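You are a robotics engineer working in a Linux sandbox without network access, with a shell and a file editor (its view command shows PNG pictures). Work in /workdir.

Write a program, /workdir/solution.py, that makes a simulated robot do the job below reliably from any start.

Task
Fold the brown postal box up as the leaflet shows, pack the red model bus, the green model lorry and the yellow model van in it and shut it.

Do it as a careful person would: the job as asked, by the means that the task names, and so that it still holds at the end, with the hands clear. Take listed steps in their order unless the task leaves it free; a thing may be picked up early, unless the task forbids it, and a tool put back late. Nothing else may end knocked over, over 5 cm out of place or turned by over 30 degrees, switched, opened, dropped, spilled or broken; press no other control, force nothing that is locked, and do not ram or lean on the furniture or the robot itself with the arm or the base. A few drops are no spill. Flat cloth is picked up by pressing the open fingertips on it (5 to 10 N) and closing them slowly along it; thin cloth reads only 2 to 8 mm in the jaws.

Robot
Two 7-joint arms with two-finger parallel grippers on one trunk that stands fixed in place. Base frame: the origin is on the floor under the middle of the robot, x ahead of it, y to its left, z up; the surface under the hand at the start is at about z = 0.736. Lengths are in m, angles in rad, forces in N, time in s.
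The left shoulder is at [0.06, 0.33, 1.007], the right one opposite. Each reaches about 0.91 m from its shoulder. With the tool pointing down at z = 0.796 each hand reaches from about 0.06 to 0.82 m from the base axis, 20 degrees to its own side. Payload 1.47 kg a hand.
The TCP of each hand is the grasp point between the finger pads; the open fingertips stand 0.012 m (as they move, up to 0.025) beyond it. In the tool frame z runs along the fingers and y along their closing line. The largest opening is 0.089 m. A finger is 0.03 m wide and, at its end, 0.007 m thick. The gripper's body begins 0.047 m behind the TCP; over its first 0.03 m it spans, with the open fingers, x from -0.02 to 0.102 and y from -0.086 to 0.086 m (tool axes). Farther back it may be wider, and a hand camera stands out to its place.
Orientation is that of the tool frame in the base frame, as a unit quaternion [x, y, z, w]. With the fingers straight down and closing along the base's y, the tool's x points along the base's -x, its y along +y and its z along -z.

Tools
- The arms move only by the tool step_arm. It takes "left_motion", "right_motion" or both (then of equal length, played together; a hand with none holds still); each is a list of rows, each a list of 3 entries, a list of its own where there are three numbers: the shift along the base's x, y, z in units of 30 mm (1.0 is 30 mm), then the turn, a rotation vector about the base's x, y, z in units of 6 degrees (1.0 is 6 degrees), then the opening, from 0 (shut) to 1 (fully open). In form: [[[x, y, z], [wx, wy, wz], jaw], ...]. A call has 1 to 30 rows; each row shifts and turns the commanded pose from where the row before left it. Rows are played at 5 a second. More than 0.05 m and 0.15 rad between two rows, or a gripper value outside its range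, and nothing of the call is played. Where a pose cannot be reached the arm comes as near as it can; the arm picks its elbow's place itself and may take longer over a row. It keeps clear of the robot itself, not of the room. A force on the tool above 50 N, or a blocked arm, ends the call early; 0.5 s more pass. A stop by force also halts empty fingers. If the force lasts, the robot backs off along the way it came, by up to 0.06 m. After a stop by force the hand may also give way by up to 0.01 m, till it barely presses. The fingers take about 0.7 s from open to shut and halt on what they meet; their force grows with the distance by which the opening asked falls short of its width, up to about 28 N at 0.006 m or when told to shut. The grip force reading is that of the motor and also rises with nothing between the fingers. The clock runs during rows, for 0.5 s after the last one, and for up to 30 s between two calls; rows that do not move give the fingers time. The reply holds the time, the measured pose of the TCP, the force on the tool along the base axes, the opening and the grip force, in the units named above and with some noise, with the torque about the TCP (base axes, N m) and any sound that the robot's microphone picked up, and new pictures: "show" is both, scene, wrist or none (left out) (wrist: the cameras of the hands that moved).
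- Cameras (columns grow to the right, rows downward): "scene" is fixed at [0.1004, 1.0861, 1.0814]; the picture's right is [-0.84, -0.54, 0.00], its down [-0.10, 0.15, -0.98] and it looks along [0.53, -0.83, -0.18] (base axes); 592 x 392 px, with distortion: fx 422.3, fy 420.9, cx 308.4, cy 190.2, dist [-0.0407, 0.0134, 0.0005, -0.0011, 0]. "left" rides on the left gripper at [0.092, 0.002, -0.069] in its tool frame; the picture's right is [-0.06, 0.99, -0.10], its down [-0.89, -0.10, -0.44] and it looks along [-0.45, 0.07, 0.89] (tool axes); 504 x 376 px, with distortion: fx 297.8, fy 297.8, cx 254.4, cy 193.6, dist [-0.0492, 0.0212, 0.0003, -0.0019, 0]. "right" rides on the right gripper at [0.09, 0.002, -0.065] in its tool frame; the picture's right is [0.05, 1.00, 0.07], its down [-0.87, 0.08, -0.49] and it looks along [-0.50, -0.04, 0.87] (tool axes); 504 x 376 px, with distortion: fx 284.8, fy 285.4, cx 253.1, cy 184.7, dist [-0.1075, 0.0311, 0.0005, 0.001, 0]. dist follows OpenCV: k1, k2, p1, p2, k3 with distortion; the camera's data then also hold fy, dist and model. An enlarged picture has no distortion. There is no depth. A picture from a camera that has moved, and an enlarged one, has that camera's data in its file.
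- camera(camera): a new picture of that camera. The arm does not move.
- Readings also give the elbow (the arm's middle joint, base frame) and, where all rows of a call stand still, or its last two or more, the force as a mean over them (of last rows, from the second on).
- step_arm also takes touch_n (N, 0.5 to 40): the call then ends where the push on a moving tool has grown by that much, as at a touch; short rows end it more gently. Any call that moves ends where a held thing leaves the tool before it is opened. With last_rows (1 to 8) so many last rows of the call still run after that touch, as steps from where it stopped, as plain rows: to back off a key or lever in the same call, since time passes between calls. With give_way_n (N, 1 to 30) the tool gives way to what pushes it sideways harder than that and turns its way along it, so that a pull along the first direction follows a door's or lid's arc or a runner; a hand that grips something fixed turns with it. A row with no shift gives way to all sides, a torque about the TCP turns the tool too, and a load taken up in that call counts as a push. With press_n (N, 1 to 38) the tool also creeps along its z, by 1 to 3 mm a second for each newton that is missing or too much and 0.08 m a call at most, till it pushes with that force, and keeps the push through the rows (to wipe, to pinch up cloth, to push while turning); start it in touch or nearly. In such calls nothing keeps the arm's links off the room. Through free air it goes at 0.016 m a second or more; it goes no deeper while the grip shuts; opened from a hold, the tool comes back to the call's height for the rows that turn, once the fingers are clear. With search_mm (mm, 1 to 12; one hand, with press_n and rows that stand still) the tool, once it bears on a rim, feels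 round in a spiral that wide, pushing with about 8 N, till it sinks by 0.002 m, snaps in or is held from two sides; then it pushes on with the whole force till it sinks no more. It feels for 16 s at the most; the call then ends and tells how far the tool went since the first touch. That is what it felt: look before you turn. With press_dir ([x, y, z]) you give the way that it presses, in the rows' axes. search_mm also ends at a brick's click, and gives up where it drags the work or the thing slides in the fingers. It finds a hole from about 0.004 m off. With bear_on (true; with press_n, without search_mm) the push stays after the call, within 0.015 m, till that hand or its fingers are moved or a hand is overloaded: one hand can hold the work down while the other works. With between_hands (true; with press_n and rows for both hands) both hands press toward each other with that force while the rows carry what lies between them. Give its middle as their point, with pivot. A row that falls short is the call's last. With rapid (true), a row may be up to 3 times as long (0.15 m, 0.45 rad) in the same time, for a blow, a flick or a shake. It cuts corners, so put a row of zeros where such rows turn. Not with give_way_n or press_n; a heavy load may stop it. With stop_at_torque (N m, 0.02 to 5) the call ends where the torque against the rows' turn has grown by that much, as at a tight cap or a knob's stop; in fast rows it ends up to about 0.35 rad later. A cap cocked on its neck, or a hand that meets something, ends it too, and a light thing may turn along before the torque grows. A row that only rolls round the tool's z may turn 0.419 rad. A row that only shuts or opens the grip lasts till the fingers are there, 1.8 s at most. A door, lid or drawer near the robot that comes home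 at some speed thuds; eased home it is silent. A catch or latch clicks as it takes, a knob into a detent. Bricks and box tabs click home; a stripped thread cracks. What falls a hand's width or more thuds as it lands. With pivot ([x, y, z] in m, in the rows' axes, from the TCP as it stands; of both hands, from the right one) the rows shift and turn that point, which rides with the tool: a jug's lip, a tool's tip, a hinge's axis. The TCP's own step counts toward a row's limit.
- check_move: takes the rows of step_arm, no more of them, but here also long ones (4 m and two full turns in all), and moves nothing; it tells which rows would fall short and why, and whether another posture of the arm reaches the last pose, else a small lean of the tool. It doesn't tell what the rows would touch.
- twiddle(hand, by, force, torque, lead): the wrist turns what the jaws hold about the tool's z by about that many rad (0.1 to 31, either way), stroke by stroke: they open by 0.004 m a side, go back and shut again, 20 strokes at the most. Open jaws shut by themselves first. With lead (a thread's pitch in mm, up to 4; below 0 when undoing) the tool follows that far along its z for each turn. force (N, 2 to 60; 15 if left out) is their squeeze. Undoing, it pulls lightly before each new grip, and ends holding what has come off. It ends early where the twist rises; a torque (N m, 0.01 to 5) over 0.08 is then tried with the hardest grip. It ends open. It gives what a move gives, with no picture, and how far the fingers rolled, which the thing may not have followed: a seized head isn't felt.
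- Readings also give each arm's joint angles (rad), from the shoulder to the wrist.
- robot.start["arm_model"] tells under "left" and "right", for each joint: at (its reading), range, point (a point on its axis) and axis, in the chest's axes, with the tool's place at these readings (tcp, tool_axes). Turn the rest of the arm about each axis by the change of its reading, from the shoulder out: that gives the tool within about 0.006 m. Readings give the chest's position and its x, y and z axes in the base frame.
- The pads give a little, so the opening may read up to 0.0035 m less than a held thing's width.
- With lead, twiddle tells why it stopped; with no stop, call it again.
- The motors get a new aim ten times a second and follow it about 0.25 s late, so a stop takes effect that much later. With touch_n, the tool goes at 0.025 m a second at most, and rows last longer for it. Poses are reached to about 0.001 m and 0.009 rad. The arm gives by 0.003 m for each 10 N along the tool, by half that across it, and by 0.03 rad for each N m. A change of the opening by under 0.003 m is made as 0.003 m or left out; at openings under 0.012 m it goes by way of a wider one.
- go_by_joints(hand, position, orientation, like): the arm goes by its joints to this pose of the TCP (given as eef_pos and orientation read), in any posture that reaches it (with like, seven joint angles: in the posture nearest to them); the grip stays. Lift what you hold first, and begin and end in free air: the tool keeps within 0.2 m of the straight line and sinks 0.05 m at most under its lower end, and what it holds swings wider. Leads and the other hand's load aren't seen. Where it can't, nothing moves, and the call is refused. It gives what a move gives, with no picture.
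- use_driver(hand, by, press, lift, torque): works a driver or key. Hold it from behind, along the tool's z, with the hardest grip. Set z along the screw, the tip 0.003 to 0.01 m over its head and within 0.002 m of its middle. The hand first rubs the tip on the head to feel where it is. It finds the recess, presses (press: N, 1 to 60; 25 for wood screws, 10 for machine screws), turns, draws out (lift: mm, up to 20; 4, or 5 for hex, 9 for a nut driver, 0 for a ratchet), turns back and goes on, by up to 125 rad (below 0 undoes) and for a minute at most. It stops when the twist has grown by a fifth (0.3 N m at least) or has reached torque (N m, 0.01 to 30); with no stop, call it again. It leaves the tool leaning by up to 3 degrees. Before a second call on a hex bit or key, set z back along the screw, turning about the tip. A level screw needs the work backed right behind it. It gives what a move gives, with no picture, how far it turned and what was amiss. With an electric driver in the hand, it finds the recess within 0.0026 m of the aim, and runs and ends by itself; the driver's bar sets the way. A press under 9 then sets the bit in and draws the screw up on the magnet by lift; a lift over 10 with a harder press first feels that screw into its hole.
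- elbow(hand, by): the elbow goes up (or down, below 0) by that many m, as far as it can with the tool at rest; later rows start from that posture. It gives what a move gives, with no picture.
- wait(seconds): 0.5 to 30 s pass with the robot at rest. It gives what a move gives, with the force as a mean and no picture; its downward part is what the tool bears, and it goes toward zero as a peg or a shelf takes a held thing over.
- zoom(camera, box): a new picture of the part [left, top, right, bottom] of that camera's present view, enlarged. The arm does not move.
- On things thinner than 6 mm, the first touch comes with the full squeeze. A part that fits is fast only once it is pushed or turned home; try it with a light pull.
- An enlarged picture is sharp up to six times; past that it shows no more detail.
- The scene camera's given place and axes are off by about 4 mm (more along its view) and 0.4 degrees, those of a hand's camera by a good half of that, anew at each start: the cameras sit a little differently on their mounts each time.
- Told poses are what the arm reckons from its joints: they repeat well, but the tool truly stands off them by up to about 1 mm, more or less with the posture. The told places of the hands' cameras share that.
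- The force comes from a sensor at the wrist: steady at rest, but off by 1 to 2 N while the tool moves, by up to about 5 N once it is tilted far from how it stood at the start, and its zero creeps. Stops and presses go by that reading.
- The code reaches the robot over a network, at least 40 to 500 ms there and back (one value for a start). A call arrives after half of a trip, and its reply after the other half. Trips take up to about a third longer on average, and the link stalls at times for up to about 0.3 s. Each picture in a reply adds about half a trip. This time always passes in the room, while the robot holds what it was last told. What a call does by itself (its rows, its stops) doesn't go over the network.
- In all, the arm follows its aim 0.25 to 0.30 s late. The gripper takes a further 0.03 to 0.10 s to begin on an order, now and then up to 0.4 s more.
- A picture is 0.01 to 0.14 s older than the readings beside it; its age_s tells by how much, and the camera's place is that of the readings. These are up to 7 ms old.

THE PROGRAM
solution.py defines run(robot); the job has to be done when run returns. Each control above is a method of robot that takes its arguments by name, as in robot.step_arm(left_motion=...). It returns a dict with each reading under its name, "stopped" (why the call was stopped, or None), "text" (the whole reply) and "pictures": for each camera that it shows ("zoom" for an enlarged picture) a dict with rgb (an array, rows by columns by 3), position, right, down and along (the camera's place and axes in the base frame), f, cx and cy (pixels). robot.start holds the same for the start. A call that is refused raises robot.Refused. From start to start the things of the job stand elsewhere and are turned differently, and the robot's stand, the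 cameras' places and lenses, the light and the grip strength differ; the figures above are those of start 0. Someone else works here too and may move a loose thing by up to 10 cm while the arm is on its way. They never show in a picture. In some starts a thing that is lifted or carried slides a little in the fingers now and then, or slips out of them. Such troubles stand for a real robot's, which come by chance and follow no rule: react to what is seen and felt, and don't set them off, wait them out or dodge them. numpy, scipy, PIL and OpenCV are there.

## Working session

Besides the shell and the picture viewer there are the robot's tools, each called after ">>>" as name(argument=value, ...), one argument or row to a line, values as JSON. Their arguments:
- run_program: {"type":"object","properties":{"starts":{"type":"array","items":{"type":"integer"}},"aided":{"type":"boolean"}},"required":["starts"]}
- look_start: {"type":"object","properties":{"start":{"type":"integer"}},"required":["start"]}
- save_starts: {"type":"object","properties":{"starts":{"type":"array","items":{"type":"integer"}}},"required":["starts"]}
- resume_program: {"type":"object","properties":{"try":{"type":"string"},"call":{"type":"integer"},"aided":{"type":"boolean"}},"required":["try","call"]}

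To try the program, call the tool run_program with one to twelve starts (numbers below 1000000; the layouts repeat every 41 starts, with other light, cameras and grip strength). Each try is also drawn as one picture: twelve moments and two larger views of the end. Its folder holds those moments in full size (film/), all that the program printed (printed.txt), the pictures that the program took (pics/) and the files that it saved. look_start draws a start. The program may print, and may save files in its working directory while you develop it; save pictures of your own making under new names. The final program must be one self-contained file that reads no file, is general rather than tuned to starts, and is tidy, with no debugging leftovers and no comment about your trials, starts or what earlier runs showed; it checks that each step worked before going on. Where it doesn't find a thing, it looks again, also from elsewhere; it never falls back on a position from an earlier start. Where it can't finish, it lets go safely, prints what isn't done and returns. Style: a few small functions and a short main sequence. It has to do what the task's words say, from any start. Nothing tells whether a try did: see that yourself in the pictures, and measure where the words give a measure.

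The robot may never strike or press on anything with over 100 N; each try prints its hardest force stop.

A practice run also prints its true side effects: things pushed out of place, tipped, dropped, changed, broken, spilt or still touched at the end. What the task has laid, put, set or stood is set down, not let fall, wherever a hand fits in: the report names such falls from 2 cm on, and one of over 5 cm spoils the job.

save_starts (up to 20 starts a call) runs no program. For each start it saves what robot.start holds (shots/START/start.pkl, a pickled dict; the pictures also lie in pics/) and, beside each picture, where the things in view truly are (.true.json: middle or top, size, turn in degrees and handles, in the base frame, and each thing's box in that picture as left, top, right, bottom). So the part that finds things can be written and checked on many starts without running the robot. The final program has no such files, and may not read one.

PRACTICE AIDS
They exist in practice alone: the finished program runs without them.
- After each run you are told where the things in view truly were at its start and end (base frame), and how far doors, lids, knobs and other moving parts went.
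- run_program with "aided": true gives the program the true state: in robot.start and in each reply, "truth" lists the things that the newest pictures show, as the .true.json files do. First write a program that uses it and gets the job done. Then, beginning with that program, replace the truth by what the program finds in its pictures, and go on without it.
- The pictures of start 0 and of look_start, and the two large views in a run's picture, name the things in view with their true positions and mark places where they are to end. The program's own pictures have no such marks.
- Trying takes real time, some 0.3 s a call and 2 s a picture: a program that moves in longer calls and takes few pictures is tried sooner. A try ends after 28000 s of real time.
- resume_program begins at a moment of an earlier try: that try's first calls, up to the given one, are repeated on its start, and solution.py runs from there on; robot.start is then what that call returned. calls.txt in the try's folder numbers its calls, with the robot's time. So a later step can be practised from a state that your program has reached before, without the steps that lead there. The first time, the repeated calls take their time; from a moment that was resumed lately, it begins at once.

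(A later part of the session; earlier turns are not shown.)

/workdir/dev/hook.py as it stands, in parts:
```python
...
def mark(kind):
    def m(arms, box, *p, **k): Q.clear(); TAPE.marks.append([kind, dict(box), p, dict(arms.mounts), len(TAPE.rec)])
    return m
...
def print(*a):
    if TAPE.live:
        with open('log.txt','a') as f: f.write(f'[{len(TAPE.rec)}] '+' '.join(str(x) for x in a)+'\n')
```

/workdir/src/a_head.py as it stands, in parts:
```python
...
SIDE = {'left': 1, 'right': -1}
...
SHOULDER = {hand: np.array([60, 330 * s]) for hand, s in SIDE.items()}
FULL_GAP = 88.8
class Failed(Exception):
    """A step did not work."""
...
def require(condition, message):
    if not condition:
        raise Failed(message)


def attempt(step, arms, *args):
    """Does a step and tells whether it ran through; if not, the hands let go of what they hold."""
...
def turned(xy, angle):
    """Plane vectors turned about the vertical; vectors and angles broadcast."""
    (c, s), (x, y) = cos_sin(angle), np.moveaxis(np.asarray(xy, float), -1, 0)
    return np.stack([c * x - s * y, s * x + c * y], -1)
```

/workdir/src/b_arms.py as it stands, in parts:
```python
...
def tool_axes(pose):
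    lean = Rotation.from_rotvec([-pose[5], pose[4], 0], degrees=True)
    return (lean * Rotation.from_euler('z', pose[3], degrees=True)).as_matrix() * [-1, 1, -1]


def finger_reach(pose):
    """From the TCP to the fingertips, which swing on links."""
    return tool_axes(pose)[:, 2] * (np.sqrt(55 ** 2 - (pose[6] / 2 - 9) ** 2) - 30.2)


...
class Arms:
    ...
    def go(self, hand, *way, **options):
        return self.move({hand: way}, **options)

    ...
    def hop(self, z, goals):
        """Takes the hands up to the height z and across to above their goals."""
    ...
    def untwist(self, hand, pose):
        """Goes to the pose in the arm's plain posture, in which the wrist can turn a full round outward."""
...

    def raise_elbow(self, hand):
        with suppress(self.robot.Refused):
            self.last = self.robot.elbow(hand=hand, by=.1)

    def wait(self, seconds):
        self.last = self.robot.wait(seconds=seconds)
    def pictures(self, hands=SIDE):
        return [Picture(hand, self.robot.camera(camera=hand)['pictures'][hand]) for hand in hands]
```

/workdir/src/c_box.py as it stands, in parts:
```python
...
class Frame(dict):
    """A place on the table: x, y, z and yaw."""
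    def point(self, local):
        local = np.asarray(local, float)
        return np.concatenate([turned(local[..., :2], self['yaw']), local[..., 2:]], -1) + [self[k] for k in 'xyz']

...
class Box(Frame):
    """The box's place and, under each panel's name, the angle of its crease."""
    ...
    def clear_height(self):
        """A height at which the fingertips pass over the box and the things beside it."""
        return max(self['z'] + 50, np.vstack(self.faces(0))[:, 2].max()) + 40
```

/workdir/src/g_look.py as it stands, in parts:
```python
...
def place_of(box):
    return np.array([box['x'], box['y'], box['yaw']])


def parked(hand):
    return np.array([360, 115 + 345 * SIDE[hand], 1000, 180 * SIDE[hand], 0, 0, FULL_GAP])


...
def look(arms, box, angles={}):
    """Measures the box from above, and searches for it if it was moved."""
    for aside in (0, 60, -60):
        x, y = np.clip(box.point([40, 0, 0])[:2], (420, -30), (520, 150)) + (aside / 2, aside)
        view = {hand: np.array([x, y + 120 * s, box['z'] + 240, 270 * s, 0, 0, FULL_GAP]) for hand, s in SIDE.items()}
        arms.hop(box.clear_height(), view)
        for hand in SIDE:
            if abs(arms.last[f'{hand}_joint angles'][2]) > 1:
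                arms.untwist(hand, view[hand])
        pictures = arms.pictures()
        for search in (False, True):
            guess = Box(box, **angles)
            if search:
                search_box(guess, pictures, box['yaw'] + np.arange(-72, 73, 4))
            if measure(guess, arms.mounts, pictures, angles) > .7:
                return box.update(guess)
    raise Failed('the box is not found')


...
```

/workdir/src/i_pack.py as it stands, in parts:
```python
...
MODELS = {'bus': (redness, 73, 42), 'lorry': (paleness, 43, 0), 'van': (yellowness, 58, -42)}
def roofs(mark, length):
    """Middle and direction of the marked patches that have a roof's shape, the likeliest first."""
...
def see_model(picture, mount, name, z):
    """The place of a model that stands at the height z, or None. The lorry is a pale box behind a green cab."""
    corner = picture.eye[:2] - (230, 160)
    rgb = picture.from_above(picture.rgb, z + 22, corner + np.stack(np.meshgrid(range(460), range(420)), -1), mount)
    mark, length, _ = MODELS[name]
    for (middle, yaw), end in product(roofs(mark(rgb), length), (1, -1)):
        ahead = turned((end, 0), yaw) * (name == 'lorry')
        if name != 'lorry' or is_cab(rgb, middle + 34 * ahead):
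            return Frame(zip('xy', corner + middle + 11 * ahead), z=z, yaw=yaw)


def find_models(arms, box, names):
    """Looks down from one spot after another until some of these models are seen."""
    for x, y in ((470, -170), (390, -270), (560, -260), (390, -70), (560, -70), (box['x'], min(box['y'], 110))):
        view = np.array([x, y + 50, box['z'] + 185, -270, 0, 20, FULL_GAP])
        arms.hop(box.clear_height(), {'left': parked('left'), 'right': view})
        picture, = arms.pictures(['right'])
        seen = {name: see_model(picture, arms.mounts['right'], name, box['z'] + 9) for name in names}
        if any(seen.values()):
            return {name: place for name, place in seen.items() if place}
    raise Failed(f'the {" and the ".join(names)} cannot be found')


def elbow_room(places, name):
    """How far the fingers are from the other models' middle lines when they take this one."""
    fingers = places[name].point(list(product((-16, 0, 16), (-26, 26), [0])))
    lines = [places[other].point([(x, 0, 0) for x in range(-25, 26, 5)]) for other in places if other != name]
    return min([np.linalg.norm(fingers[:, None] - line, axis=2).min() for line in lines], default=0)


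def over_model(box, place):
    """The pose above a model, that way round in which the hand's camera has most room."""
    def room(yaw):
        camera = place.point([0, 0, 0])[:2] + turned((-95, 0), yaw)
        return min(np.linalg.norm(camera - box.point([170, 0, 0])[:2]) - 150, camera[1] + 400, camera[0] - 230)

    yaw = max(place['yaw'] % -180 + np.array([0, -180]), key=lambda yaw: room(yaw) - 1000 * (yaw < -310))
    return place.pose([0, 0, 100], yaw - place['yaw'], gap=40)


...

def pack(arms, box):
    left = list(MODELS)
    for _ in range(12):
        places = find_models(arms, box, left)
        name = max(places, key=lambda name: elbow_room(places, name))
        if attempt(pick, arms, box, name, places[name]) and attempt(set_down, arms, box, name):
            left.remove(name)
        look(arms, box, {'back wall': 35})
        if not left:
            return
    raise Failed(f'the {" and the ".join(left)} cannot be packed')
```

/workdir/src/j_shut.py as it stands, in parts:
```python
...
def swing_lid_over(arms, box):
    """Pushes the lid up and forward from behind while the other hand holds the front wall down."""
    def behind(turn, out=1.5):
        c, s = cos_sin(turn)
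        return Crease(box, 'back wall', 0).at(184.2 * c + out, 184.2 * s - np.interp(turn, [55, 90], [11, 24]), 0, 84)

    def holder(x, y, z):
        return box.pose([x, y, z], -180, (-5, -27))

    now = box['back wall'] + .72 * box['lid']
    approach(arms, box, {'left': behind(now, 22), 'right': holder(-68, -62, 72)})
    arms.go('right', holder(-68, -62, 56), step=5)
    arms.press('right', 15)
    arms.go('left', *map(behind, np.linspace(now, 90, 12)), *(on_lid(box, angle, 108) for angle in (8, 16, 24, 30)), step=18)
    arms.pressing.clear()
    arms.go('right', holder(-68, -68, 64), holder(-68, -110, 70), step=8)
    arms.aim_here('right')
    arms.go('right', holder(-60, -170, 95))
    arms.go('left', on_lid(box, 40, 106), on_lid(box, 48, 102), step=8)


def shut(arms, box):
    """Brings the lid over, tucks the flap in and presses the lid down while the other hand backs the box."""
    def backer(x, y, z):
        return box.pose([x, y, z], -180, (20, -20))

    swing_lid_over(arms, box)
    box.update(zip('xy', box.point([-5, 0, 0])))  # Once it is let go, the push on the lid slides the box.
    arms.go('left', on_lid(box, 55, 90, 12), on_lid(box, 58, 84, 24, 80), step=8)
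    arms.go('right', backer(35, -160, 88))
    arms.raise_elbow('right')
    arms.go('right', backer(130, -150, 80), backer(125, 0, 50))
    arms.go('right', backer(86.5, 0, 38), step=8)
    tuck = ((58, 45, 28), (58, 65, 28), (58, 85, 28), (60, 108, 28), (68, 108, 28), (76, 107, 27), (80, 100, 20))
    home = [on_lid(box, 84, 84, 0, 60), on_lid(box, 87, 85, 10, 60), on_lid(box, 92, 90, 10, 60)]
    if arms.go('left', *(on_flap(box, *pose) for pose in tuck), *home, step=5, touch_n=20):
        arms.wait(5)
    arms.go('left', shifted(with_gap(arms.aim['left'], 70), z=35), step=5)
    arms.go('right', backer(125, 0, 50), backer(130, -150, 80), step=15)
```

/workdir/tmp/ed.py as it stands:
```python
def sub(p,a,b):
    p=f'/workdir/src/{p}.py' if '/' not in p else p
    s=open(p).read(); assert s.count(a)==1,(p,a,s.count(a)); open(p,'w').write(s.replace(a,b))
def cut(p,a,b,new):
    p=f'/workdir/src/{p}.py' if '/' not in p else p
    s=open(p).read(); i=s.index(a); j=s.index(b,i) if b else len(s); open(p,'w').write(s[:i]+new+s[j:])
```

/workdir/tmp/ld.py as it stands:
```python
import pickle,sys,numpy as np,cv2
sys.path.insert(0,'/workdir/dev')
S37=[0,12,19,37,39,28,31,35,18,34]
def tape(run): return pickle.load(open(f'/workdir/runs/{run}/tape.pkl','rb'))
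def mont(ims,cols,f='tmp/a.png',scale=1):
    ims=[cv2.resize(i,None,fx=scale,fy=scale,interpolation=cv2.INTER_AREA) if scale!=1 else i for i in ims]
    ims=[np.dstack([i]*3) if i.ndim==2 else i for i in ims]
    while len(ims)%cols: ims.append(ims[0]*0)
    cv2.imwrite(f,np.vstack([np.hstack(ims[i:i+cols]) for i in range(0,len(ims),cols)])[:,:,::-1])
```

```bash
cd /workdir && ./sm 046 9
```

```text
== 1 s LS86 RS89 aj12 IW85 IW68 LS89 IW93 FL55 v:0,-40,15,0 l:3,-1,13,0 b:2,41,14,0 LID92 FL88 [333] end 874.4 
   [27] look 0.84x2 at 418,278,-4 e -1.9,-0.5,0.6
   [170]   glance 0.42 at 511,175,-1 e -1.0,-0.6,0.1
   [257] look 0.83x2 at 397,202,1 e -1.5,0.0,-0.1 BW 32/32 FL 50/55
   [257] goal [456 212  -9] strain 57.0 9.0
   [308]    ! pack>look>look right hand out of reach: row 3 (row 3: the arm is stretched; short by 0.019 m and 0.0 rad)
   [324]    ! shut right hand out of reach: row 1
== 2 s s s LS86 RS88 aj9. IW82 IW66 IW93 LW97 RW97 aj13 FL58 v:-3,-42,13,1 b:1,43,13,-1 l:4,0,12,0 LID92 [345] end 845.0 
   [18] goal [404  76  -6] strain 67.0 12.0
   [335]    ! shut right hand out of reach: row 1
== 9 s s s s s LS87 RS86 aj10 IW80 IW64 IW92 LW96 aj13 FL58 b:1,44,12,0 l:5,2,13,0 v:0,-41,13,0 LID92 [364] end 864.0 
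   [64] look 0.82x4 at 450,108,10 e -0.6,0.8,-0.3
   [186]   glance 0.44 at 467,91,-0 e 0.2,0.0,-0.1
   [355]    ! shut right hand out of reach: row 1
== 10 s LS87 RS88 aj10 IW83 IW66 IW92 RW101 aj14 FL56 v:-4,-43,13,-1 l:1,0,13,0 b:-2,42,14,0 LID92 [339] end 832.1 
   [330]    ! shut right hand out of reach: row 1
== 11 s s s s s s LS86 RS88 IW86 IW66 IW67 IW93 LW100 RW101 FL58 [440] end 973.9 
   [192]    ! lock_inner_wall stopped in row 11 (left hand): the arm was blocked (arm near the robot's body)
   [192] A step was broken off: stopped in row 11 (left hand): the arm was blocked (arm near the robot's body)
   [318] A step was broken off: the lorry has been moved.
   [328] A step was broken off: something is in the way beside the bus.
   [339] A step was broken off: something is in the way beside the bus.
   [350] A step was broken off: something is in the way beside the bus.
   [361] A step was broken off: something is in the way beside the bus.
   [372] A step was broken off: something is in the way beside the bus.
   [383] A step was broken off: something is in the way beside the bus.
== 13 s s s s s s LS85 RS86 aj11 IW80 IW68 LS89 IW93 LW99 RW96 aj14 FL56 v:2,-41,14,0 l:2,0,13,-1 b:3,42,15,0 LID91 FL88 [370] end 810.3 
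   [360]    ! shut right hand out of reach: row 1
   [366]    ! shut the right forearm leant on something, up to 26 N
   [366]    ! shut stopped in row 14 (right hand): the arm was blocked (forearm on something outside)
   [366] A step was broken off: stopped in row 14 (right hand): the arm was blocked (forearm on something outside)
== 14 s LS85 RS86 aj11 IW84 IW67 LS89 IW94 LW97 RW96 FL55 b:1,42,13,0 v:1,-42,14,0 l:2,1,13,0 LID92 [323] end 726.7 
   [167]   glance 0.33 at 500,125,-1 e 1.0,-0.1,-0.0
   [283] look 0.84x2 at 375,116,1 e -0.5,0.5,-0.2 BW 33/nan FL 46/55 RW 147/96
   [314]    ! shut right hand out of reach: row 1
== 15 s LS86 RS87 aj11 IW84 IW68 LS89 IW92 LW98 RW97 FL57 b:2,43,14,0 l:4,1,14,0 v:2,-42,13,0 LID92 [324] end 732.4 
   [162] look 0.77x2 at 507,113,0 e 0.1,0.6,0.1 LS 82/89 FW 87/89 WT 86/87 IW 94/92
   [314]    ! shut right hand out of reach: row 1
== 16 s LS86 RS87 aj8. IW78 IW63 LS89 IW92 LW97 RW95 aj13 FL52 v:-1,-41,13,0 l:6,-1,15,0 b:5,42,14,0 LID92 [345] end 789.0 
   [28] look 0.84x2 at 479,188,1 e -1.8,0.1,0.3
   [174] A step was broken off: the box has been moved.
   [177] look 0.84x2 at 515,149,0 e -1.7,0.3,-0.3
   [185] look 0.81x2 at 458,116,-0 e -1.4,0.7,-0.3
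   [217]    ! fold_wing>overfold the right forearm leant on something, up to 30 N
   [224] look 0.81x2 at 458,116,-0 e -1.3,0.2,0.1 RW 91/95
   [268] look 0.80x2 at 385,148,1 e -1.4,0.3,-0.0 BW 35/nan FL 45/52
   [276] look 0.82x2 at 433,154,0 e -1.6,-0.2,-0.1 FL 45/52
   [292] look 0.81x2 at 433,154,0 e -1.6,-0.2,-0.2 BW 35/nan FL 45/52
== 17 s s s LS85 RS88 aj9. IW80 IW65 LS89 IW93 LW98 FL52 b:2,42,12,0 v:-2,-41,13,0 l:3,1,12,0 LID92 [354] end 771.0 
   [336]   glance 0.44 at 429,147,-0 e -0.9,0.5,-0.2 FL 44/52
   [345]    ! shut right hand out of reach: row 1
== 18 s s s s LS86 RS89 aj10 IW84 IW67 IW93 LW98 FL56 b:0,42,13,0 l:3,1,14,0 v:0,-42,14,0 LID92 [358] end 944.2 
   [349]    ! shut right hand out of reach: row 1
== 20 s s LS88 RS86 aj12 IW85 IW68 IW93 LW100 RW96 FL57 l:2,0,13,0 b:1,42,13,0 v:0,-42,13,0 LID92 [334] end 813.1 
   [172] look 0.82x2 at 472,54,3 e 0.9,-0.2,-0.2 RFE 81/90 FW 88/89 WT 86/86 IW 94/93
   [324]    ! shut right hand out of reach: row 1
Mon Jan  4 16:04:59 2027
```

```bash
cd /workdir && cat > tmp/j.py <<'E'
import sys; sys.path[:0]=['/workdir','/workdir/tmp']
from ld import *
st,rec=tape(sys.argv[1]); h=sys.argv[4] if len(sys.argv)>4 else 'right'
for i in range(int(sys.argv[2]),int(sys.argv[3])+1):
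    n,k,r=rec[i-1]
    if n=='camera' or not (h+'_motion' in k or k.get('hand')==h): continue
    print(i,n[:5],r['where'].split('>')[-1][:8],np.round(np.array(r[h+'_eef_pos'])*1000),np.round(np.array(r[h+'_elbow'])*1000),np.round(r[h+'_joint angles'],2),[l[:150] for l in r['text'].split('\n') if not l.startswith(('clock','left_','right_','chest','left joints','right joints'))])
E
python3 tmp/j.py 046_start13 353 368; python3 tmp/j.py 046_start2 328 342;  python3 tmp/j.py 046_start16 204 221; python3 tmp/j.py 046_start11 180 193 left
```

```text
353 step_ swing_li [295.  13. 824.] [ 142. -342. 1293.] [ 2.32 -0.25 -1.42  2.78  0.24 -0.02  0.61] []
355 step_ swing_li [293. -37. 834.] [ 113. -396. 1292.] [ 1.71 -0.35 -0.96  2.9   0.09  0.06  0.63] []
356 step_ swing_li [302. -97. 864.] [  49. -468. 1271.] [ 1.23 -0.6  -0.74  2.98 -0.1   0.31  0.61] []
359 step_ shut [402. -83. 858.] [ 181. -381. 1274.] [ 2.35 -0.37 -1.89  2.26  0.14  0.92  0.36] []
360 elbow shut [402. -83. 857.] [ 158. -324. 1288.] [ 2.83 -0.18 -2.4   2.24  0.4   0.99  0.17] ['right hand out of reach, approached as far as the arm can: row 1']
361 step_ shut [491.  77. 820.] [ 317. -319. 1157.] [ 3.02 -0.93 -2.18  1.61 -0.28  1.    0.78] []
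362 step_ shut [453.  77. 808.] [ 309. -329. 1170.] [ 2.97 -0.89 -2.15  1.78 -0.29  0.88  0.82] []
366 step_ shut [496. -68. 849.] [ 270. -407. 1203.] [ 2.58 -0.76 -2.04  1.88 -0.23  1.05  0.58] ['the right forearm leant on something, up to 26 N', 'stops so far: 1', 'stopped in row 14 (right hand): the arm was blocked (forearm on something outside); the commanded pose is now the measured one']
367 step_ look [ 421.  -35. 1000.] [ 104. -315. 1301.] [ 1.8  -0.07 -1.09  1.98 -0.06  1.2   2.3 ] ['stops so far: 1']
368 go_by look [ 421.  -36. 1000.] [  93. -303. 1302.] [ 0.67 -0.04  0.01  1.99  0.    1.19  2.25] ['stops so far: 1']
328 step_ swing_li [288. -30. 816.] [ 133. -376. 1292.] [ 1.98 -0.31 -1.2   2.9   0.13 -0.04  0.6 ] []
330 step_ swing_li [286. -78. 826.] [  92. -428. 1286.] [ 1.48 -0.44 -0.88  3.01 -0.    0.08  0.58] []
331 step_ swing_li [ 295. -139.  856.] [   8. -490. 1252.] [ 1.04 -0.72 -0.74  3.06 -0.16  0.39  0.51] []
334 step_ shut [ 395. -124.  850.] [ 163. -388. 1280.] [ 2.18 -0.33 -1.82  2.34  0.17  0.94  0.26] []
335 elbow shut [ 395. -125.  850.] [ 155. -369. 1286.] [ 2.25 -0.26 -1.89  2.33  0.25  0.95  0.2 ] ['right hand out of reach, approached as far as the arm can: row 1']
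336 step_ shut [484.  36. 811.] [ 302. -338. 1180.] [ 2.94 -0.84 -2.22  1.75 -0.2   0.94  0.68] []
337 step_ shut [445.  35. 799.] [ 293. -346. 1192.] [ 2.89 -0.79 -2.18  1.92 -0.19  0.83  0.71] []
341 step_ shut [ 490. -114.  841.] [ 247. -412. 1224.] [ 2.5  -0.65 -2.09  1.97 -0.13  1.03  0.44] []
342 step_ look [421. -77. 991.] [  -2. -133. 1222.] [ 2.12  0.8  -1.88  2.04  0.76  1.46  1.58] []
205 step_ approach [660.   2. 865.] [ 306. -255. 1156.] [ 0.2   0.88  0.48  1.12 -0.3   1.16  0.63] []
208 step_ approach [661.   1. 790.] [ 320. -256. 1131.] [ 0.19  0.98  0.48  1.18 -0.36  1.02  0.65] []
212 step_ prise_up [662.  12. 775.] [ 324. -245. 1116.] [ 0.23  1.04  0.46  1.12 -0.36  1.02  0.67] []
213 step_ prise_up [662.  13. 774.] [ 324. -242. 1113.] [ 0.24  1.04  0.45  1.1  -0.36  1.04  0.67] []
214 step_ prise_up [662.  14. 774.] [ 324. -241. 1112.] [ 0.24  1.05  0.45  1.09 -0.36  1.04  0.67] []
215 step_ prise_up [663.  29. 808.] [ 319. -234. 1117.] [ 0.27  1.03  0.46  1.02 -0.34  1.12  0.67] []
216 step_ prise_up [660.   2. 778.] [ 323. -272. 1133.] [ 0.12  0.98  0.51  1.27 -0.29  0.9   0.59] []
217 step_ overfold [660.  64. 790.] [ 334. -287. 1114.] [ 0.04  1.06  0.68  1.29 -0.19  0.72  0.5 ] ['the right forearm leant on something, up to 30 N']
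219 step_ overfold [660.  31. 811.] [ 318. -239. 1124.] [ 0.25  1.01  0.47  1.07 -0.34  1.09  0.67] []
182 step_ look [486. 203. 996.] [  77.  305. 1303.] [-0.31 -0.12  0.57  2.07  0.07  1.18  1.8 ] []
185 step_ approach [354. 123. 889.] [ -68.  288. 1272.] [-0.03 -0.58  0.81  2.79  0.35  0.54  2.03] []
188 step_ approach [354. 123. 808.] [  12.  260. 1292.] [-0.36 -0.31  1.17  2.86  0.2   0.17  2.2 ] []
192 step_ lock_inn [380. 122. 830.] [ -31.  210. 1264.] [-0.56 -0.52  1.48  2.94  0.18 -0.15  2.38] ['stops so far: 1', "stopped in row 11 (left hand): the arm was blocked (arm near the robot's body); the commanded pose is now the measured one"]
193 step_ attempt [378. 123. 828.] [ -31.  212. 1265.] [-0.56 -0.51  1.48  2.94  0.18 -0.14  2.37] ['stops so far: 1', "stopped in row 2 (left hand): the force on the tool changed by as much as was asked; the commanded pose now lies on the row's line, as far along as th"]
```

```bash
cd /workdir && cat > tmp/fk.py <<'E'
import sys,glob,pickle,warnings; sys.path[:0]=['/workdir','/workdir/tmp']; warnings.simplefilter('ignore')
from ld import *
exec(''.join(open(f).read() for f in sorted(glob.glob('/workdir/src/*.py'))))
def fk(st,h,q):
    m=st['arm_model'][h]; p=np.array(m['tcp']); R=np.array(m['tool_axes']).T
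    for i in range(6,-1,-1):
        r=Rotation.from_rotvec(np.array(m['axis'][i])*(q[i]-m['at'][i])); c=np.array(m['point'][i])
        p=r.apply(p-c)+c; R=r.as_matrix()@R
    return (p+st['chest position'])*1000,R
def ik(st,h,pose,like):
    P=pose[:3]-finger_reach(pose); A=tool_axes(pose)
    def f(q):
        p,R=fk(st,h,q); return np.r_[p-P,300*Rotation.from_matrix(R@A.T).as_rotvec(),2*(q-like)]
    return least_squares(f,like).x
def plain(hand,pose):
    x, y = pose[:2] - SHOULDER[hand]; swing = -SIDE[hand] * np.arctan2(y, x)
    return np.array([swing, -.1, 0, 2, 0, 1.3, swing + np.radians(SIDE[hand] * pose[3] - 180)])
E
cat > tmp/t10.py <<'E'
exec(open('/workdir/tmp/fk.py').read())
for d in sorted(glob.glob('/workdir/runs/04[56]_start*')):
    st,rec=tape(d.split('/')[-1]); marks,_=pickle.load(open(d+'/marks.pkl','rb'))
    c=[r for n,k,r in rec if r['where'].endswith('swing_lid_over')]
    if not c: continue
    box=Box([m for m in marks if m[0]=='glance'][-1][1]); q0=np.array(c[-1]['right_joint angles'])
    pose=box.pose([110,-160,90],-180,(20,-20)); q1=ik(st,'right',pose,plain('right',pose)); o=[]
    for s in np.linspace(0,1,5):
        p,R=fk(st,'right',q0+s*(q1-q0)); p=p+R[:,2]*24-box.point([0,0,0]); o.append([*turned(p[:2],-box['yaw']),p[2]])
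    T={t['name']:t for n,k,r in rec for t in r.get('truth',[])}
    print(d[-11:],place_of(box).round(),q0[:3].round(1),q1[:3].round(1),np.round(o[1:4]).astype(int).tolist(),np.round(T.get('light tent light switch',{'centre':[0,0]})['centre'][:2],2))
E
python3 tmp/t10.py
```

```text
/045_start1 [420. 206.  -5.] [ 0.  -0.1  0.9] [0.4 0.6 0.1] [[-35, -121, 126], [9, -106, 136], [61, -121, 121]] [0 0]
045_start19 [431. 182.  -1.] [ 0.8 -0.   0. ] [0.3 0.7 0.1] [[-22, -129, 103], [20, -114, 105], [65, -124, 100]] [0 0]
/045_start3 [360. 178.  21.] [ 0.7 -0.  -0. ] [0.5 0.9 0.1] [[-5, -134, 109], [41, -120, 111], [80, -128, 104]] [ 0.52 -0.34]
/045_start5 [372. 107.   0.] [ 1.1 -0.4 -0.3] [0.3 0.4 0.1] [[-8, -156, 106], [36, -149, 106], [75, -149, 99]] [0 0]
/045_start6 [433. 155.   0.] [ 0.4 -0.1  0.4] [0.3 0.7 0.1] [[-23, -123, 113], [22, -107, 119], [68, -121, 110]] [ 0.62 -0.37]
/045_start7 [382. 126.  -0.] [ 1.2 -0.3 -0.4] [0.3 0.4 0.1] [[-5, -160, 105], [39, -153, 104], [76, -152, 97]] [0 0]
/045_start8 [425. 149.   0.] [ 0.8 -0.1 -0. ] [0.3 0.6 0.1] [[-19, -135, 105], [24, -120, 106], [68, -128, 101]] [0 0]
/046_start1 [457. 212.  -9.] [-0.   0.   0.9] [0.4 0.6 0.1] [[-28, -131, 116], [17, -119, 121], [66, -130, 110]] [0 0]
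046_start10 [380. 108.  -0.] [ 1.1 -0.3 -0.3] [0.3 0.4 0.1] [[-10, -153, 106], [34, -144, 105], [74, -146, 99]] [ 0.45 -0.49]
046_start13 [363.  84.   0.] [ 1.2 -0.6 -0.7] [0.3 0.4 0. ] [[19, -208, 109], [65, -216, 114], [92, -197, 103]] [0 0]
046_start14 [374. 116.   1.] [ 1.1 -0.3 -0.3] [0.3 0.4 0.1] [[-10, -153, 107], [34, -144, 106], [74, -145, 99]] [0 0]
046_start15 [376. 118.   1.] [ 1.6 -0.5 -1. ] [0.3 0.4 0.1] [[36, -211, 119], [83, -222, 124], [102, -202, 104]] [ 0.66 -0.43]
046_start16 [432. 154.  -0.] [ 1.1 -0.1 -0.4] [0.3 0.6 0.1] [[-12, -142, 105], [30, -128, 103], [70, -133, 95]] [ 0.5  -0.39]
046_start17 [428. 148.  -0.] [ 0.7 -0.1  0. ] [0.3 0.6 0.1] [[-19, -132, 106], [24, -118, 108], [68, -127, 102]] [ 0.46 -0.42]
046_start18 [369. 100.   0.] [ 0.8 -0.4 -0.1] [0.3 0.4 0.1] [[-20, -142, 107], [24, -130, 109], [68, -136, 103]] [ 0.48 -0.45]
/046_start2 [355.  43.   0.] [ 1.  -0.7 -0.7] [0.3 0.3 0. ] [[14, -220, 109], [60, -231, 117], [90, -207, 107]] [0 0]
046_start20 [360.  75.   0.] [ 0.5 -0.5  0.2] [0.3 0.4 0. ] [[-28, -132, 113], [15, -118, 119], [63, -128, 111]] [ 0.5  -0.54]
/046_start9 [365.  83.   1.] [ 1.  -0.5 -0.4] [0.3 0.4 0. ] [[-3, -170, 108], [42, -166, 109], [78, -162, 101]] [0 0]
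```

```bash
cd /workdir && sed -i 's/pose=box.pose(\[110,-160,90\],-180,(20,-20))/pose=box.pose([-55,-185,100],-180,(0,-15))/; s/,np.round(T.get.*/)/' tmp/t10.py && python3 tmp/t10.py | cut -c5-; python3 - <<'E'
import sys; sys.path[:0]=['/workdir','/workdir/tmp']
from ld import *
st,rec=tape('046_start11')
import cv2
ims=[]
for i in range(311,330):
    n,k,r=rec[i-1]
    if n=='camera' and k['camera']=='right' and 'look' not in r['where']: ims.append(r['pictures']['right']['rgb']); print(i,r['where'],[(t['name'][-3:],np.round(t['centre'],3).tolist(),t['yaw']) for t in r['truth'] if 'model' in t['name']])
    elif n!='camera' and 'pick' in r['where']: print(i,r['where'],r['right_eef_pos'],r['right_ft_force'])
cv2.imwrite('tmp/a.png',np.vstack([np.hstack(ims[:2]),np.hstack(ims[2:4])])[:,:,::-1])
E
```

```text
_start1 [420. 206.  -5.] [ 0.  -0.1  0.9] [ 0.9 -0.  -0. ] [[-63, -166, 101], [-64, -167, 103], [-61, -173, 103]]
start19 [431. 182.  -1.] [ 0.8 -0.   0. ] [ 0.8 -0.  -0. ] [[-61, -167, 98], [-61, -169, 99], [-59, -175, 100]]
_start3 [360. 178.  21.] [ 0.7 -0.  -0. ] [ 0.7  0.  -0. ] [[-60, -171, 96], [-59, -174, 98], [-57, -179, 99]]
_start5 [372. 107.   0.] [ 1.1 -0.4 -0.3] [ 0.8 -0.3 -0.2] [[-59, -169, 98], [-58, -171, 100], [-57, -177, 100]]
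_start6 [433. 155.   0.] [ 0.4 -0.1  0.4] [ 0.7 -0.  -0.1] [[-60, -168, 98], [-60, -170, 100], [-59, -175, 100]]
_start7 [382. 126.  -0.] [ 1.2 -0.3 -0.4] [ 0.8 -0.3 -0.1] [[-59, -170, 98], [-57, -173, 100], [-56, -178, 100]]
_start8 [425. 149.   0.] [ 0.8 -0.1 -0. ] [ 0.8 -0.1 -0.1] [[-61, -169, 97], [-60, -170, 99], [-59, -176, 100]]
_start1 [457. 212.  -9.] [-0.   0.   0.9] [ 0.8  0.  -0. ] [[-62, -168, 96], [-63, -170, 97], [-60, -176, 98]]
start10 [380. 108.  -0.] [ 1.1 -0.3 -0.3] [ 0.8 -0.3 -0.1] [[-59, -169, 98], [-59, -171, 99], [-57, -176, 100]]
start13 [363.  84.   0.] [ 1.2 -0.6 -0.7] [ 0.8 -0.4 -0.2] [[-51, -180, 98], [-47, -186, 100], [-49, -188, 101]]
start14 [374. 116.   1.] [ 1.1 -0.3 -0.3] [ 0.8 -0.3 -0.1] [[-60, -168, 99], [-59, -171, 100], [-57, -176, 100]]
start15 [376. 118.   1.] [ 1.6 -0.5 -1. ] [ 0.8 -0.3 -0.1] [[-45, -181, 103], [-40, -188, 107], [-43, -190, 106]]
start16 [432. 154.  -0.] [ 1.1 -0.1 -0.4] [ 0.8 -0.1 -0.1] [[-60, -168, 98], [-59, -170, 100], [-58, -176, 100]]
start17 [428. 148.  -0.] [ 0.7 -0.1  0. ] [ 0.8 -0.1 -0.1] [[-59, -168, 99], [-59, -170, 100], [-58, -176, 100]]
start18 [369. 100.   0.] [ 0.8 -0.4 -0.1] [ 0.8 -0.3 -0.2] [[-61, -168, 98], [-61, -170, 99], [-59, -175, 100]]
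_start2 [355.  43.   0.] [ 1.  -0.7 -0.7] [ 0.7 -0.5 -0.2] [[-51, -181, 97], [-48, -187, 99], [-49, -188, 100]]
start20 [360.  75.   0.] [ 0.5 -0.5  0.2] [ 0.8 -0.4 -0.2] [[-62, -168, 98], [-62, -171, 100], [-60, -176, 101]]
_start9 [365.  83.   1.] [ 1.  -0.5 -0.4] [ 0.8 -0.4 -0.2] [[-57, -171, 98], [-56, -174, 99], [-56, -179, 100]]
315 pack>find_models [('bus', [0.455, -0.193, 0.763], -149.0), ('rry', [0.478, -0.249, 0.763], 77.0), ('van', [0.518, -0.272, 0.764], 74.0), ('ard', [0.486, -0.247, 0.748], 24.0)]
316 pack>attempt>pick [0.4559, -0.2229, 0.9512] [0.3, 0.2, 0.5]
317 pack>attempt>pick [0.4559, -0.2226, 0.8761] [0.2, 0.3, 0.6]
318 pack>attempt>pick [('bus', [0.455, -0.193, 0.763], -149.0), ('rry', [0.478, -0.249, 0.763], 77.0), ('van', [0.518, -0.272, 0.764], 74.0), ('ard', [0.486, -0.247, 0.748], 24.0)]
323 pack>find_models [('bus', [0.455, -0.193, 0.763], -149.0), ('rry', [0.478, -0.249, 0.763], 77.0), ('van', [0.518, -0.272, 0.764], 74.0), ('ard', [0.486, -0.247, 0.748], 24.0)]
324 pack>attempt>pick [0.4538, -0.192, 0.9513] [0.4, 0.2, 0.3]
325 pack>attempt>pick [0.4539, -0.1913, 0.8768] [0.3, 0.2, 1.0]
326 pack>attempt>pick [('bus', [0.455, -0.193, 0.763], -149.0), ('rry', [0.478, -0.249, 0.763], 77.0), ('van', [0.518, -0.272, 0.764], 74.0), ('ard', [0.486, -0.247, 0.748], 24.0)]
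327 pack>attempt>pick [0.4562, -0.1904, 0.8086] [0.4, 0.2, 0.9]
328 pack>attempt>pick [0.4566, -0.1901, 0.7893] [0.0, 0.1, 1.7]
```

View /workdir/tmp/a.png

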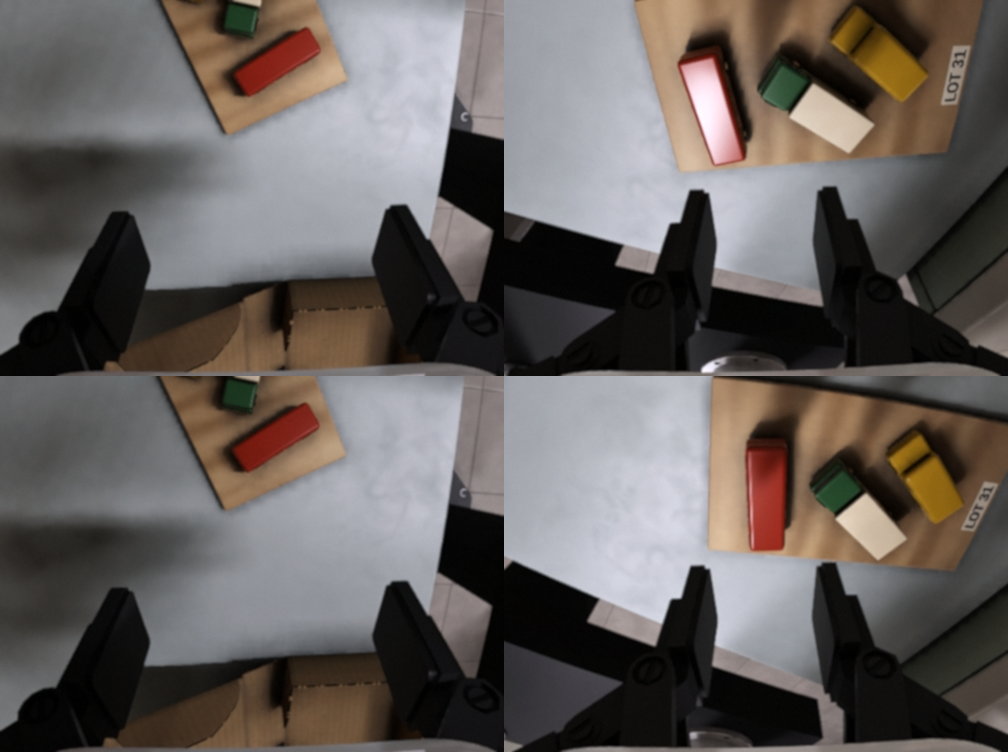

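```bash
cd /workdir && cat > tmp/t11.py <<'E'
exec(open('/workdir/tmp/fk.py').read())
import json
def rect(t):
    s=np.array(t['size'][:2])*500; g=np.array([(x,y) for x in np.linspace(-1,1,40) for y in (-1,1)]+[(x,y) for y in np.linspace(-1,1,12) for x in (-1,1)])*s
    return np.array(t['centre'][:2])*1000+turned(g,t['yaw'])
o=[]
for s in range(40):
    T={}
    for f in glob.glob(f'/workdir/shots/{s}/**/*.true.json',recursive=True):
        j=json.load(open(f)); j=j if isinstance(j,list) else j.get('things',j)
        T.update({t['name'].split()[-1]:t for t in j if 'model ' in t['name'] and 'board' not in t['name']})
    c=[];n=len(T); ys=[round(t['centre'][1]*100) for t in T.values()]
    while len(T)>1:
        P={k:Frame(x=t['centre'][0]*1000,y=t['centre'][1]*1000,z=0,yaw=t['yaw']) for k,t in T.items()}
        k=max(P,key=lambda k:elbow_room(P,k)); t=T.pop(k)
        q=turned(np.vstack([rect(u) for u in T.values()])-np.array(t['centre'][:2])*1000,-t['yaw']); q=q[abs(q[:,0])<17]
        c.append(min(abs(q[:,1]).min() if len(q) else 99,99))
    o.append(f'{s}:n{n} {np.round(c).astype(int).tolist()}')
print('; '.join(o))
print(t['size'])
E
python3 tmp/t11.py
```

```text
0:n3 [41, 34]; 1:n3 [57, 99]; 2:n3 [33, 32]; 3:n3 [61, 38]; 4:n3 [99, 48]; 5:n2 [99]; 6:n3 [43, 42]; 7:n3 [40, 99]; 8:n3 [99, 99]; 9:n3 [99, 45]; 10:n3 [50, 42]; 11:n3 [32, 99]; 12:n3 [99, 99]; 13:n3 [99, 47]; 14:n3 [48, 52]; 15:n3 [80, 37]; 16:n3 [48, 32]; 17:n3 [43, 37]; 18:n3 [52, 99]; 19:n3 [94, 33]; 20:n3 [46, 42]; 21:n3 [99, 40]; 22:n3 [34, 35]; 23:n3 [69, 99]; 24:n3 [99, 42]; 25:n3 [99, 99]; 26:n3 [99, 35]; 27:n3 [58, 99]; 28:n3 [49, 99]; 29:n3 [58, 40]; 30:n3 [41, 38]; 31:n3 [99, 31]; 32:n3 [99, 29]; 33:n3 [44, 46]; 34:n3 [61, 99]; 35:n3 [99, 45]; 36:n3 [48, 99]; 37:n3 [99, 49]; 38:n3 [41, 42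]; 39:n3 [99, 99]
[0.065, 0.024, 0.02]
```

```bash
cd /workdir && python3 - <<'E'
import sys; sys.path.insert(0,'tmp')
from ed import *
sub('b_arms',"""    def raise_elbow(self, hand):
        with suppress(self.robot.Refused):
            self.last = self.robot.elbow(hand=hand, by=.1)

""","")
sub('j_shut',"""    arms.go('right', backer(35, -160, 88))
    arms.raise_elbow('right')
""","")
sub('j_shut',"""    arms.go('right', holder(-60, -170, 95))
""","""    arms.go('right', holder(-60, -170, 95))
    arms.untwist('right', box.pose([-55, -185, 100], -180, (0, -15)))
""")
sub('g_look',"joint angles'][2]) > 1:","joint angles'][2]) > .25:")
sub('i_pack',"""    for (middle, yaw), end in product(roofs(mark(rgb), length), (1, -1)):""","""    unseen = ndimage.binary_dilation(rgb.max(2) == 0, iterations=4)  # A patch that is cut off merges with this.
    for (middle, yaw), end in product(roofs(np.where(unseen, 1, mark(rgb)), length), (1, -1)):""")
cut('i_pack',"def find_models","def elbow_room",'''def find_models(arms, box, names, spots):
    """Looks down from one spot after another until all these models are seen. Returns those that were."""
    places = {}
    for x, y in spots:
        view = np.array([x, y + 50, box['z'] + 200, -270, 0, 20, FULL_GAP])
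        arms.hop(box.clear_height(), {'left': parked('left'), 'right': view})
        picture, = arms.pictures(['right'])
        seen = {name: see_model(picture, arms.mounts['right'], name, box['z'] + 9) for name in names}
        places.update({name: place for name, place in seen.items() if place})
        if len(places) == len(names):
            break
    require(places, f'the {" and the ".join(names)} cannot be found')
    return places


''')
sub('i_pack',"yaw - place['yaw'], gap=40)","yaw - place['yaw'], gap=36)")
cut('i_pack',"def pack(","    raise Failed(f'the {\" and the \".join(left)} cannot be packed')",'''def pack(arms, box):
    """Packs the models, the one with most room around it first; one that gives trouble waits its turn."""
    left, tries = list(MODELS), dict.fromkeys(MODELS, 0)
    spots = [(470, -170), (540, -280), (390, -270), (390, -70), (560, -70), (box['x'], min(box['y'], 110))]
    for _ in range(12):
        places = find_models(arms, box, left, spots)
        name = max(places, key=lambda name: min(elbow_room(places, name), 40) - 30 * tries[name])
        tries[name] += 1
        if attempt(pick, arms, box, name, places[name]) and attempt(set_down, arms, box, name):
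            left.remove(name)
        else:
            spots.append(spots.pop(0))
        look(arms, box, {'back wall': 35})
        if not left:
            return
''')
E
cat tmp/t8.py; python3 tmp/t8.py m 046
```

```text
# glance + model statistics on recorded runs: t8.py g|m runs...
import sys,glob; sys.path[:0]=['/workdir','/workdir/tmp']
from ld import *
import solution as H
exec(''.join(open(f).read() for f in sorted(glob.glob('/workdir/src/*.py'))))
for d in sorted(sum((glob.glob(f'/workdir/runs/{a}*') for a in sys.argv[2:]),[])):
    run=d.split('/')[-1]; st,rec=tape(run); marks,_=pickle.load(open(d+'/marks.pkl','rb')); o=[]
    if sys.argv[1]=='g':
        for kind,b,p,mounts,i in marks:
            j=next((k for k in range(i,min(i+9,len(rec))) if rec[k][0]=='camera'),None)
            if kind!='glance' or j is None: continue
            pics=[Picture(h,rec[j+n][2]['pictures'][h]) for n,h in enumerate(SIDE)]; res=[]
            for off in ((0,0),(12,0),(0,12),(40,30)):
                b2=Box(b,x=b['x']+off[0],y=b['y']+off[1]); g=Box(b2); q=fit_box(g,mounts,pics,dict(x=2,y=2,yaw=.7)); res.append((q,abs(place_of(g)-place_of(b2)).max()))
            w=rec[j][2]['where'].split('>'); w=[x for x in w if x not in('fold_box','work','attempt','place_tray','place_blank')][0]
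            missed=[n for n,(q,s) in enumerate(res) if n and q>.3 and s<5]
            if res[0][0]<.6 or res[0][1]>3 or missed: o.append(f'{w}:{res[0][0]:.2f},{res[0][1]:.1f}{missed or ""}')
    else:
        z=marks[0][1]['z']+9; mount=marks[0][3]['right']
        for i,(n,k,r) in enumerate(rec):
            if n=='camera' and 'pack' in r['where']:
                p=Picture('right',r['pictures']['right']); e=[]
                for t in r['truth']:
                    n=t['name'].split()[-1]; c=np.array(t.get('centre',[0,0,0]))*1000
                    if n not in MODELS or c[2]<z+7: continue
                    if 'pick' in r['where'] and np.linalg.norm(c[:2]-np.array(rec[i-1][2]['right_eef_pos'][:2])*1000)>20: continue
                    s=see_model(p,mount,n,z)
                    e.append(n[0]+('-' if not s else ','.join(f'{v:.0f}' for v in [*turned(place_of(s)[:2]-c[:2],-t['yaw']),(s['yaw']-t['yaw']+90)%180-90]).replace('-0','0')))
                o.append(('N ' if 'pick' in r['where'] else '| F ')+' '.join(e))
    print(run,*o)Traceback (most recent call last):
  File "/workdir/tmp/t8.py", line 22, in <module>
    p=Picture('right',r['pictures']['right']); e=[]
                      ~~~~~~~~~~~~~^^^^^^^^^
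KeyError: 'right'
```

```bash
cd /workdir && sed -i "s/if n=='camera' and 'pack' in r\['where'\]:/if n=='camera' and 'pack' in r['where'] and 'look' not in r['where']:/" tmp/t8.py && python3 tmp/t8.py m 046 | cut -c1-200; ./mk2 0 && echo built
```

```text
046_start1 | F b-1,1,0 l0,0,0 v-5,0,0 N v2,0,0 | F b-2,2,-1 l-1,0,0 N l0,1,0 | F b-1,2,0 N b0,0,0
046_start10 | F b1,1,0 l0,1,0 v-1,-1,-1 N v-6,0,1 | F b1,1,-1 l0,1,-1 N l0,0,0 | F b1,0,-1 N b0,-1,0
046_start11 | F b0,0,1 l- v- N  | F b0,0,0 l- v- N b-3,1,0 | F b0,1,0 l- v- N b-3,0,0 | F b0,0,1 l- v- N b-2,0,0 | F b0,0,1 l- v- N b-3,1,0 | F b0,0,0 l- v- N b-2,1,0 | F b0,0,0 l- v- N b-2,1,0 | F b0
046_start13 | F b-1,0,0 l2,0,0 v-6,0,-1 N v2,0,0 | F b-1,1,0 l2,0,0 N l2,1,0 | F b-1,1,0 N b-1,1,1
046_start14 | F b0,-2,0 l- v-2,0,0 N b-1,-3,-1 | F l- v-2,0,1 N v2,1,1 | F l- | F l-1,1,0 N l-1,-1,0
046_start15 | F b0,-1,1 l0,1,1 v- N b0,0,0 | F l-1,1,0 v- N l1,1,0 | F v- | F v-1,2,2 N v-
046_start16 | F b1,1,0 l-1,2,0 v0,-3,0 N v-5,-1,0 | F b0,1,0 l-1,2,0 N l-3,-1,0 | F b0,0,0 N b1,0,0
046_start17 | F b1,2,2 l0,1,0 v-2,0,-1 N b1,0,0 | F l0,1,0 v-2,0,0 N v-3,1,0 | F l0,1,0 N l0,-1,0
046_start18 | F b1,2,-1 l-1,-2,0 v0,-1,1 N b-2,1,-1 | F l-1,-2,0 v0,-1,1 N l-1,-2,0 | F v0,-1,2 N v-2,0,0
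046_start2 | F b0,0,0 l-1,0,0 v-4,0,1 N v-5,1,2 | F b0,0,0 l-1,1,0 N b2,-1,0 | F l-1,0,0 N l-1,0,0
046_start20 | F b0,-1,0 l- v- N l0,0,0 | F b0,-1,0 v- N b0,1,1 | F v- | F v- | F v-1,-1,0 N v-3,1,-1
046_start9 | F b0,1,0 l0,2,0 v- N b-3,1,0 | F l0,2,0 v- N l0,2,1 | F v- | F v0,1,0 N v-2,2,0
built
```

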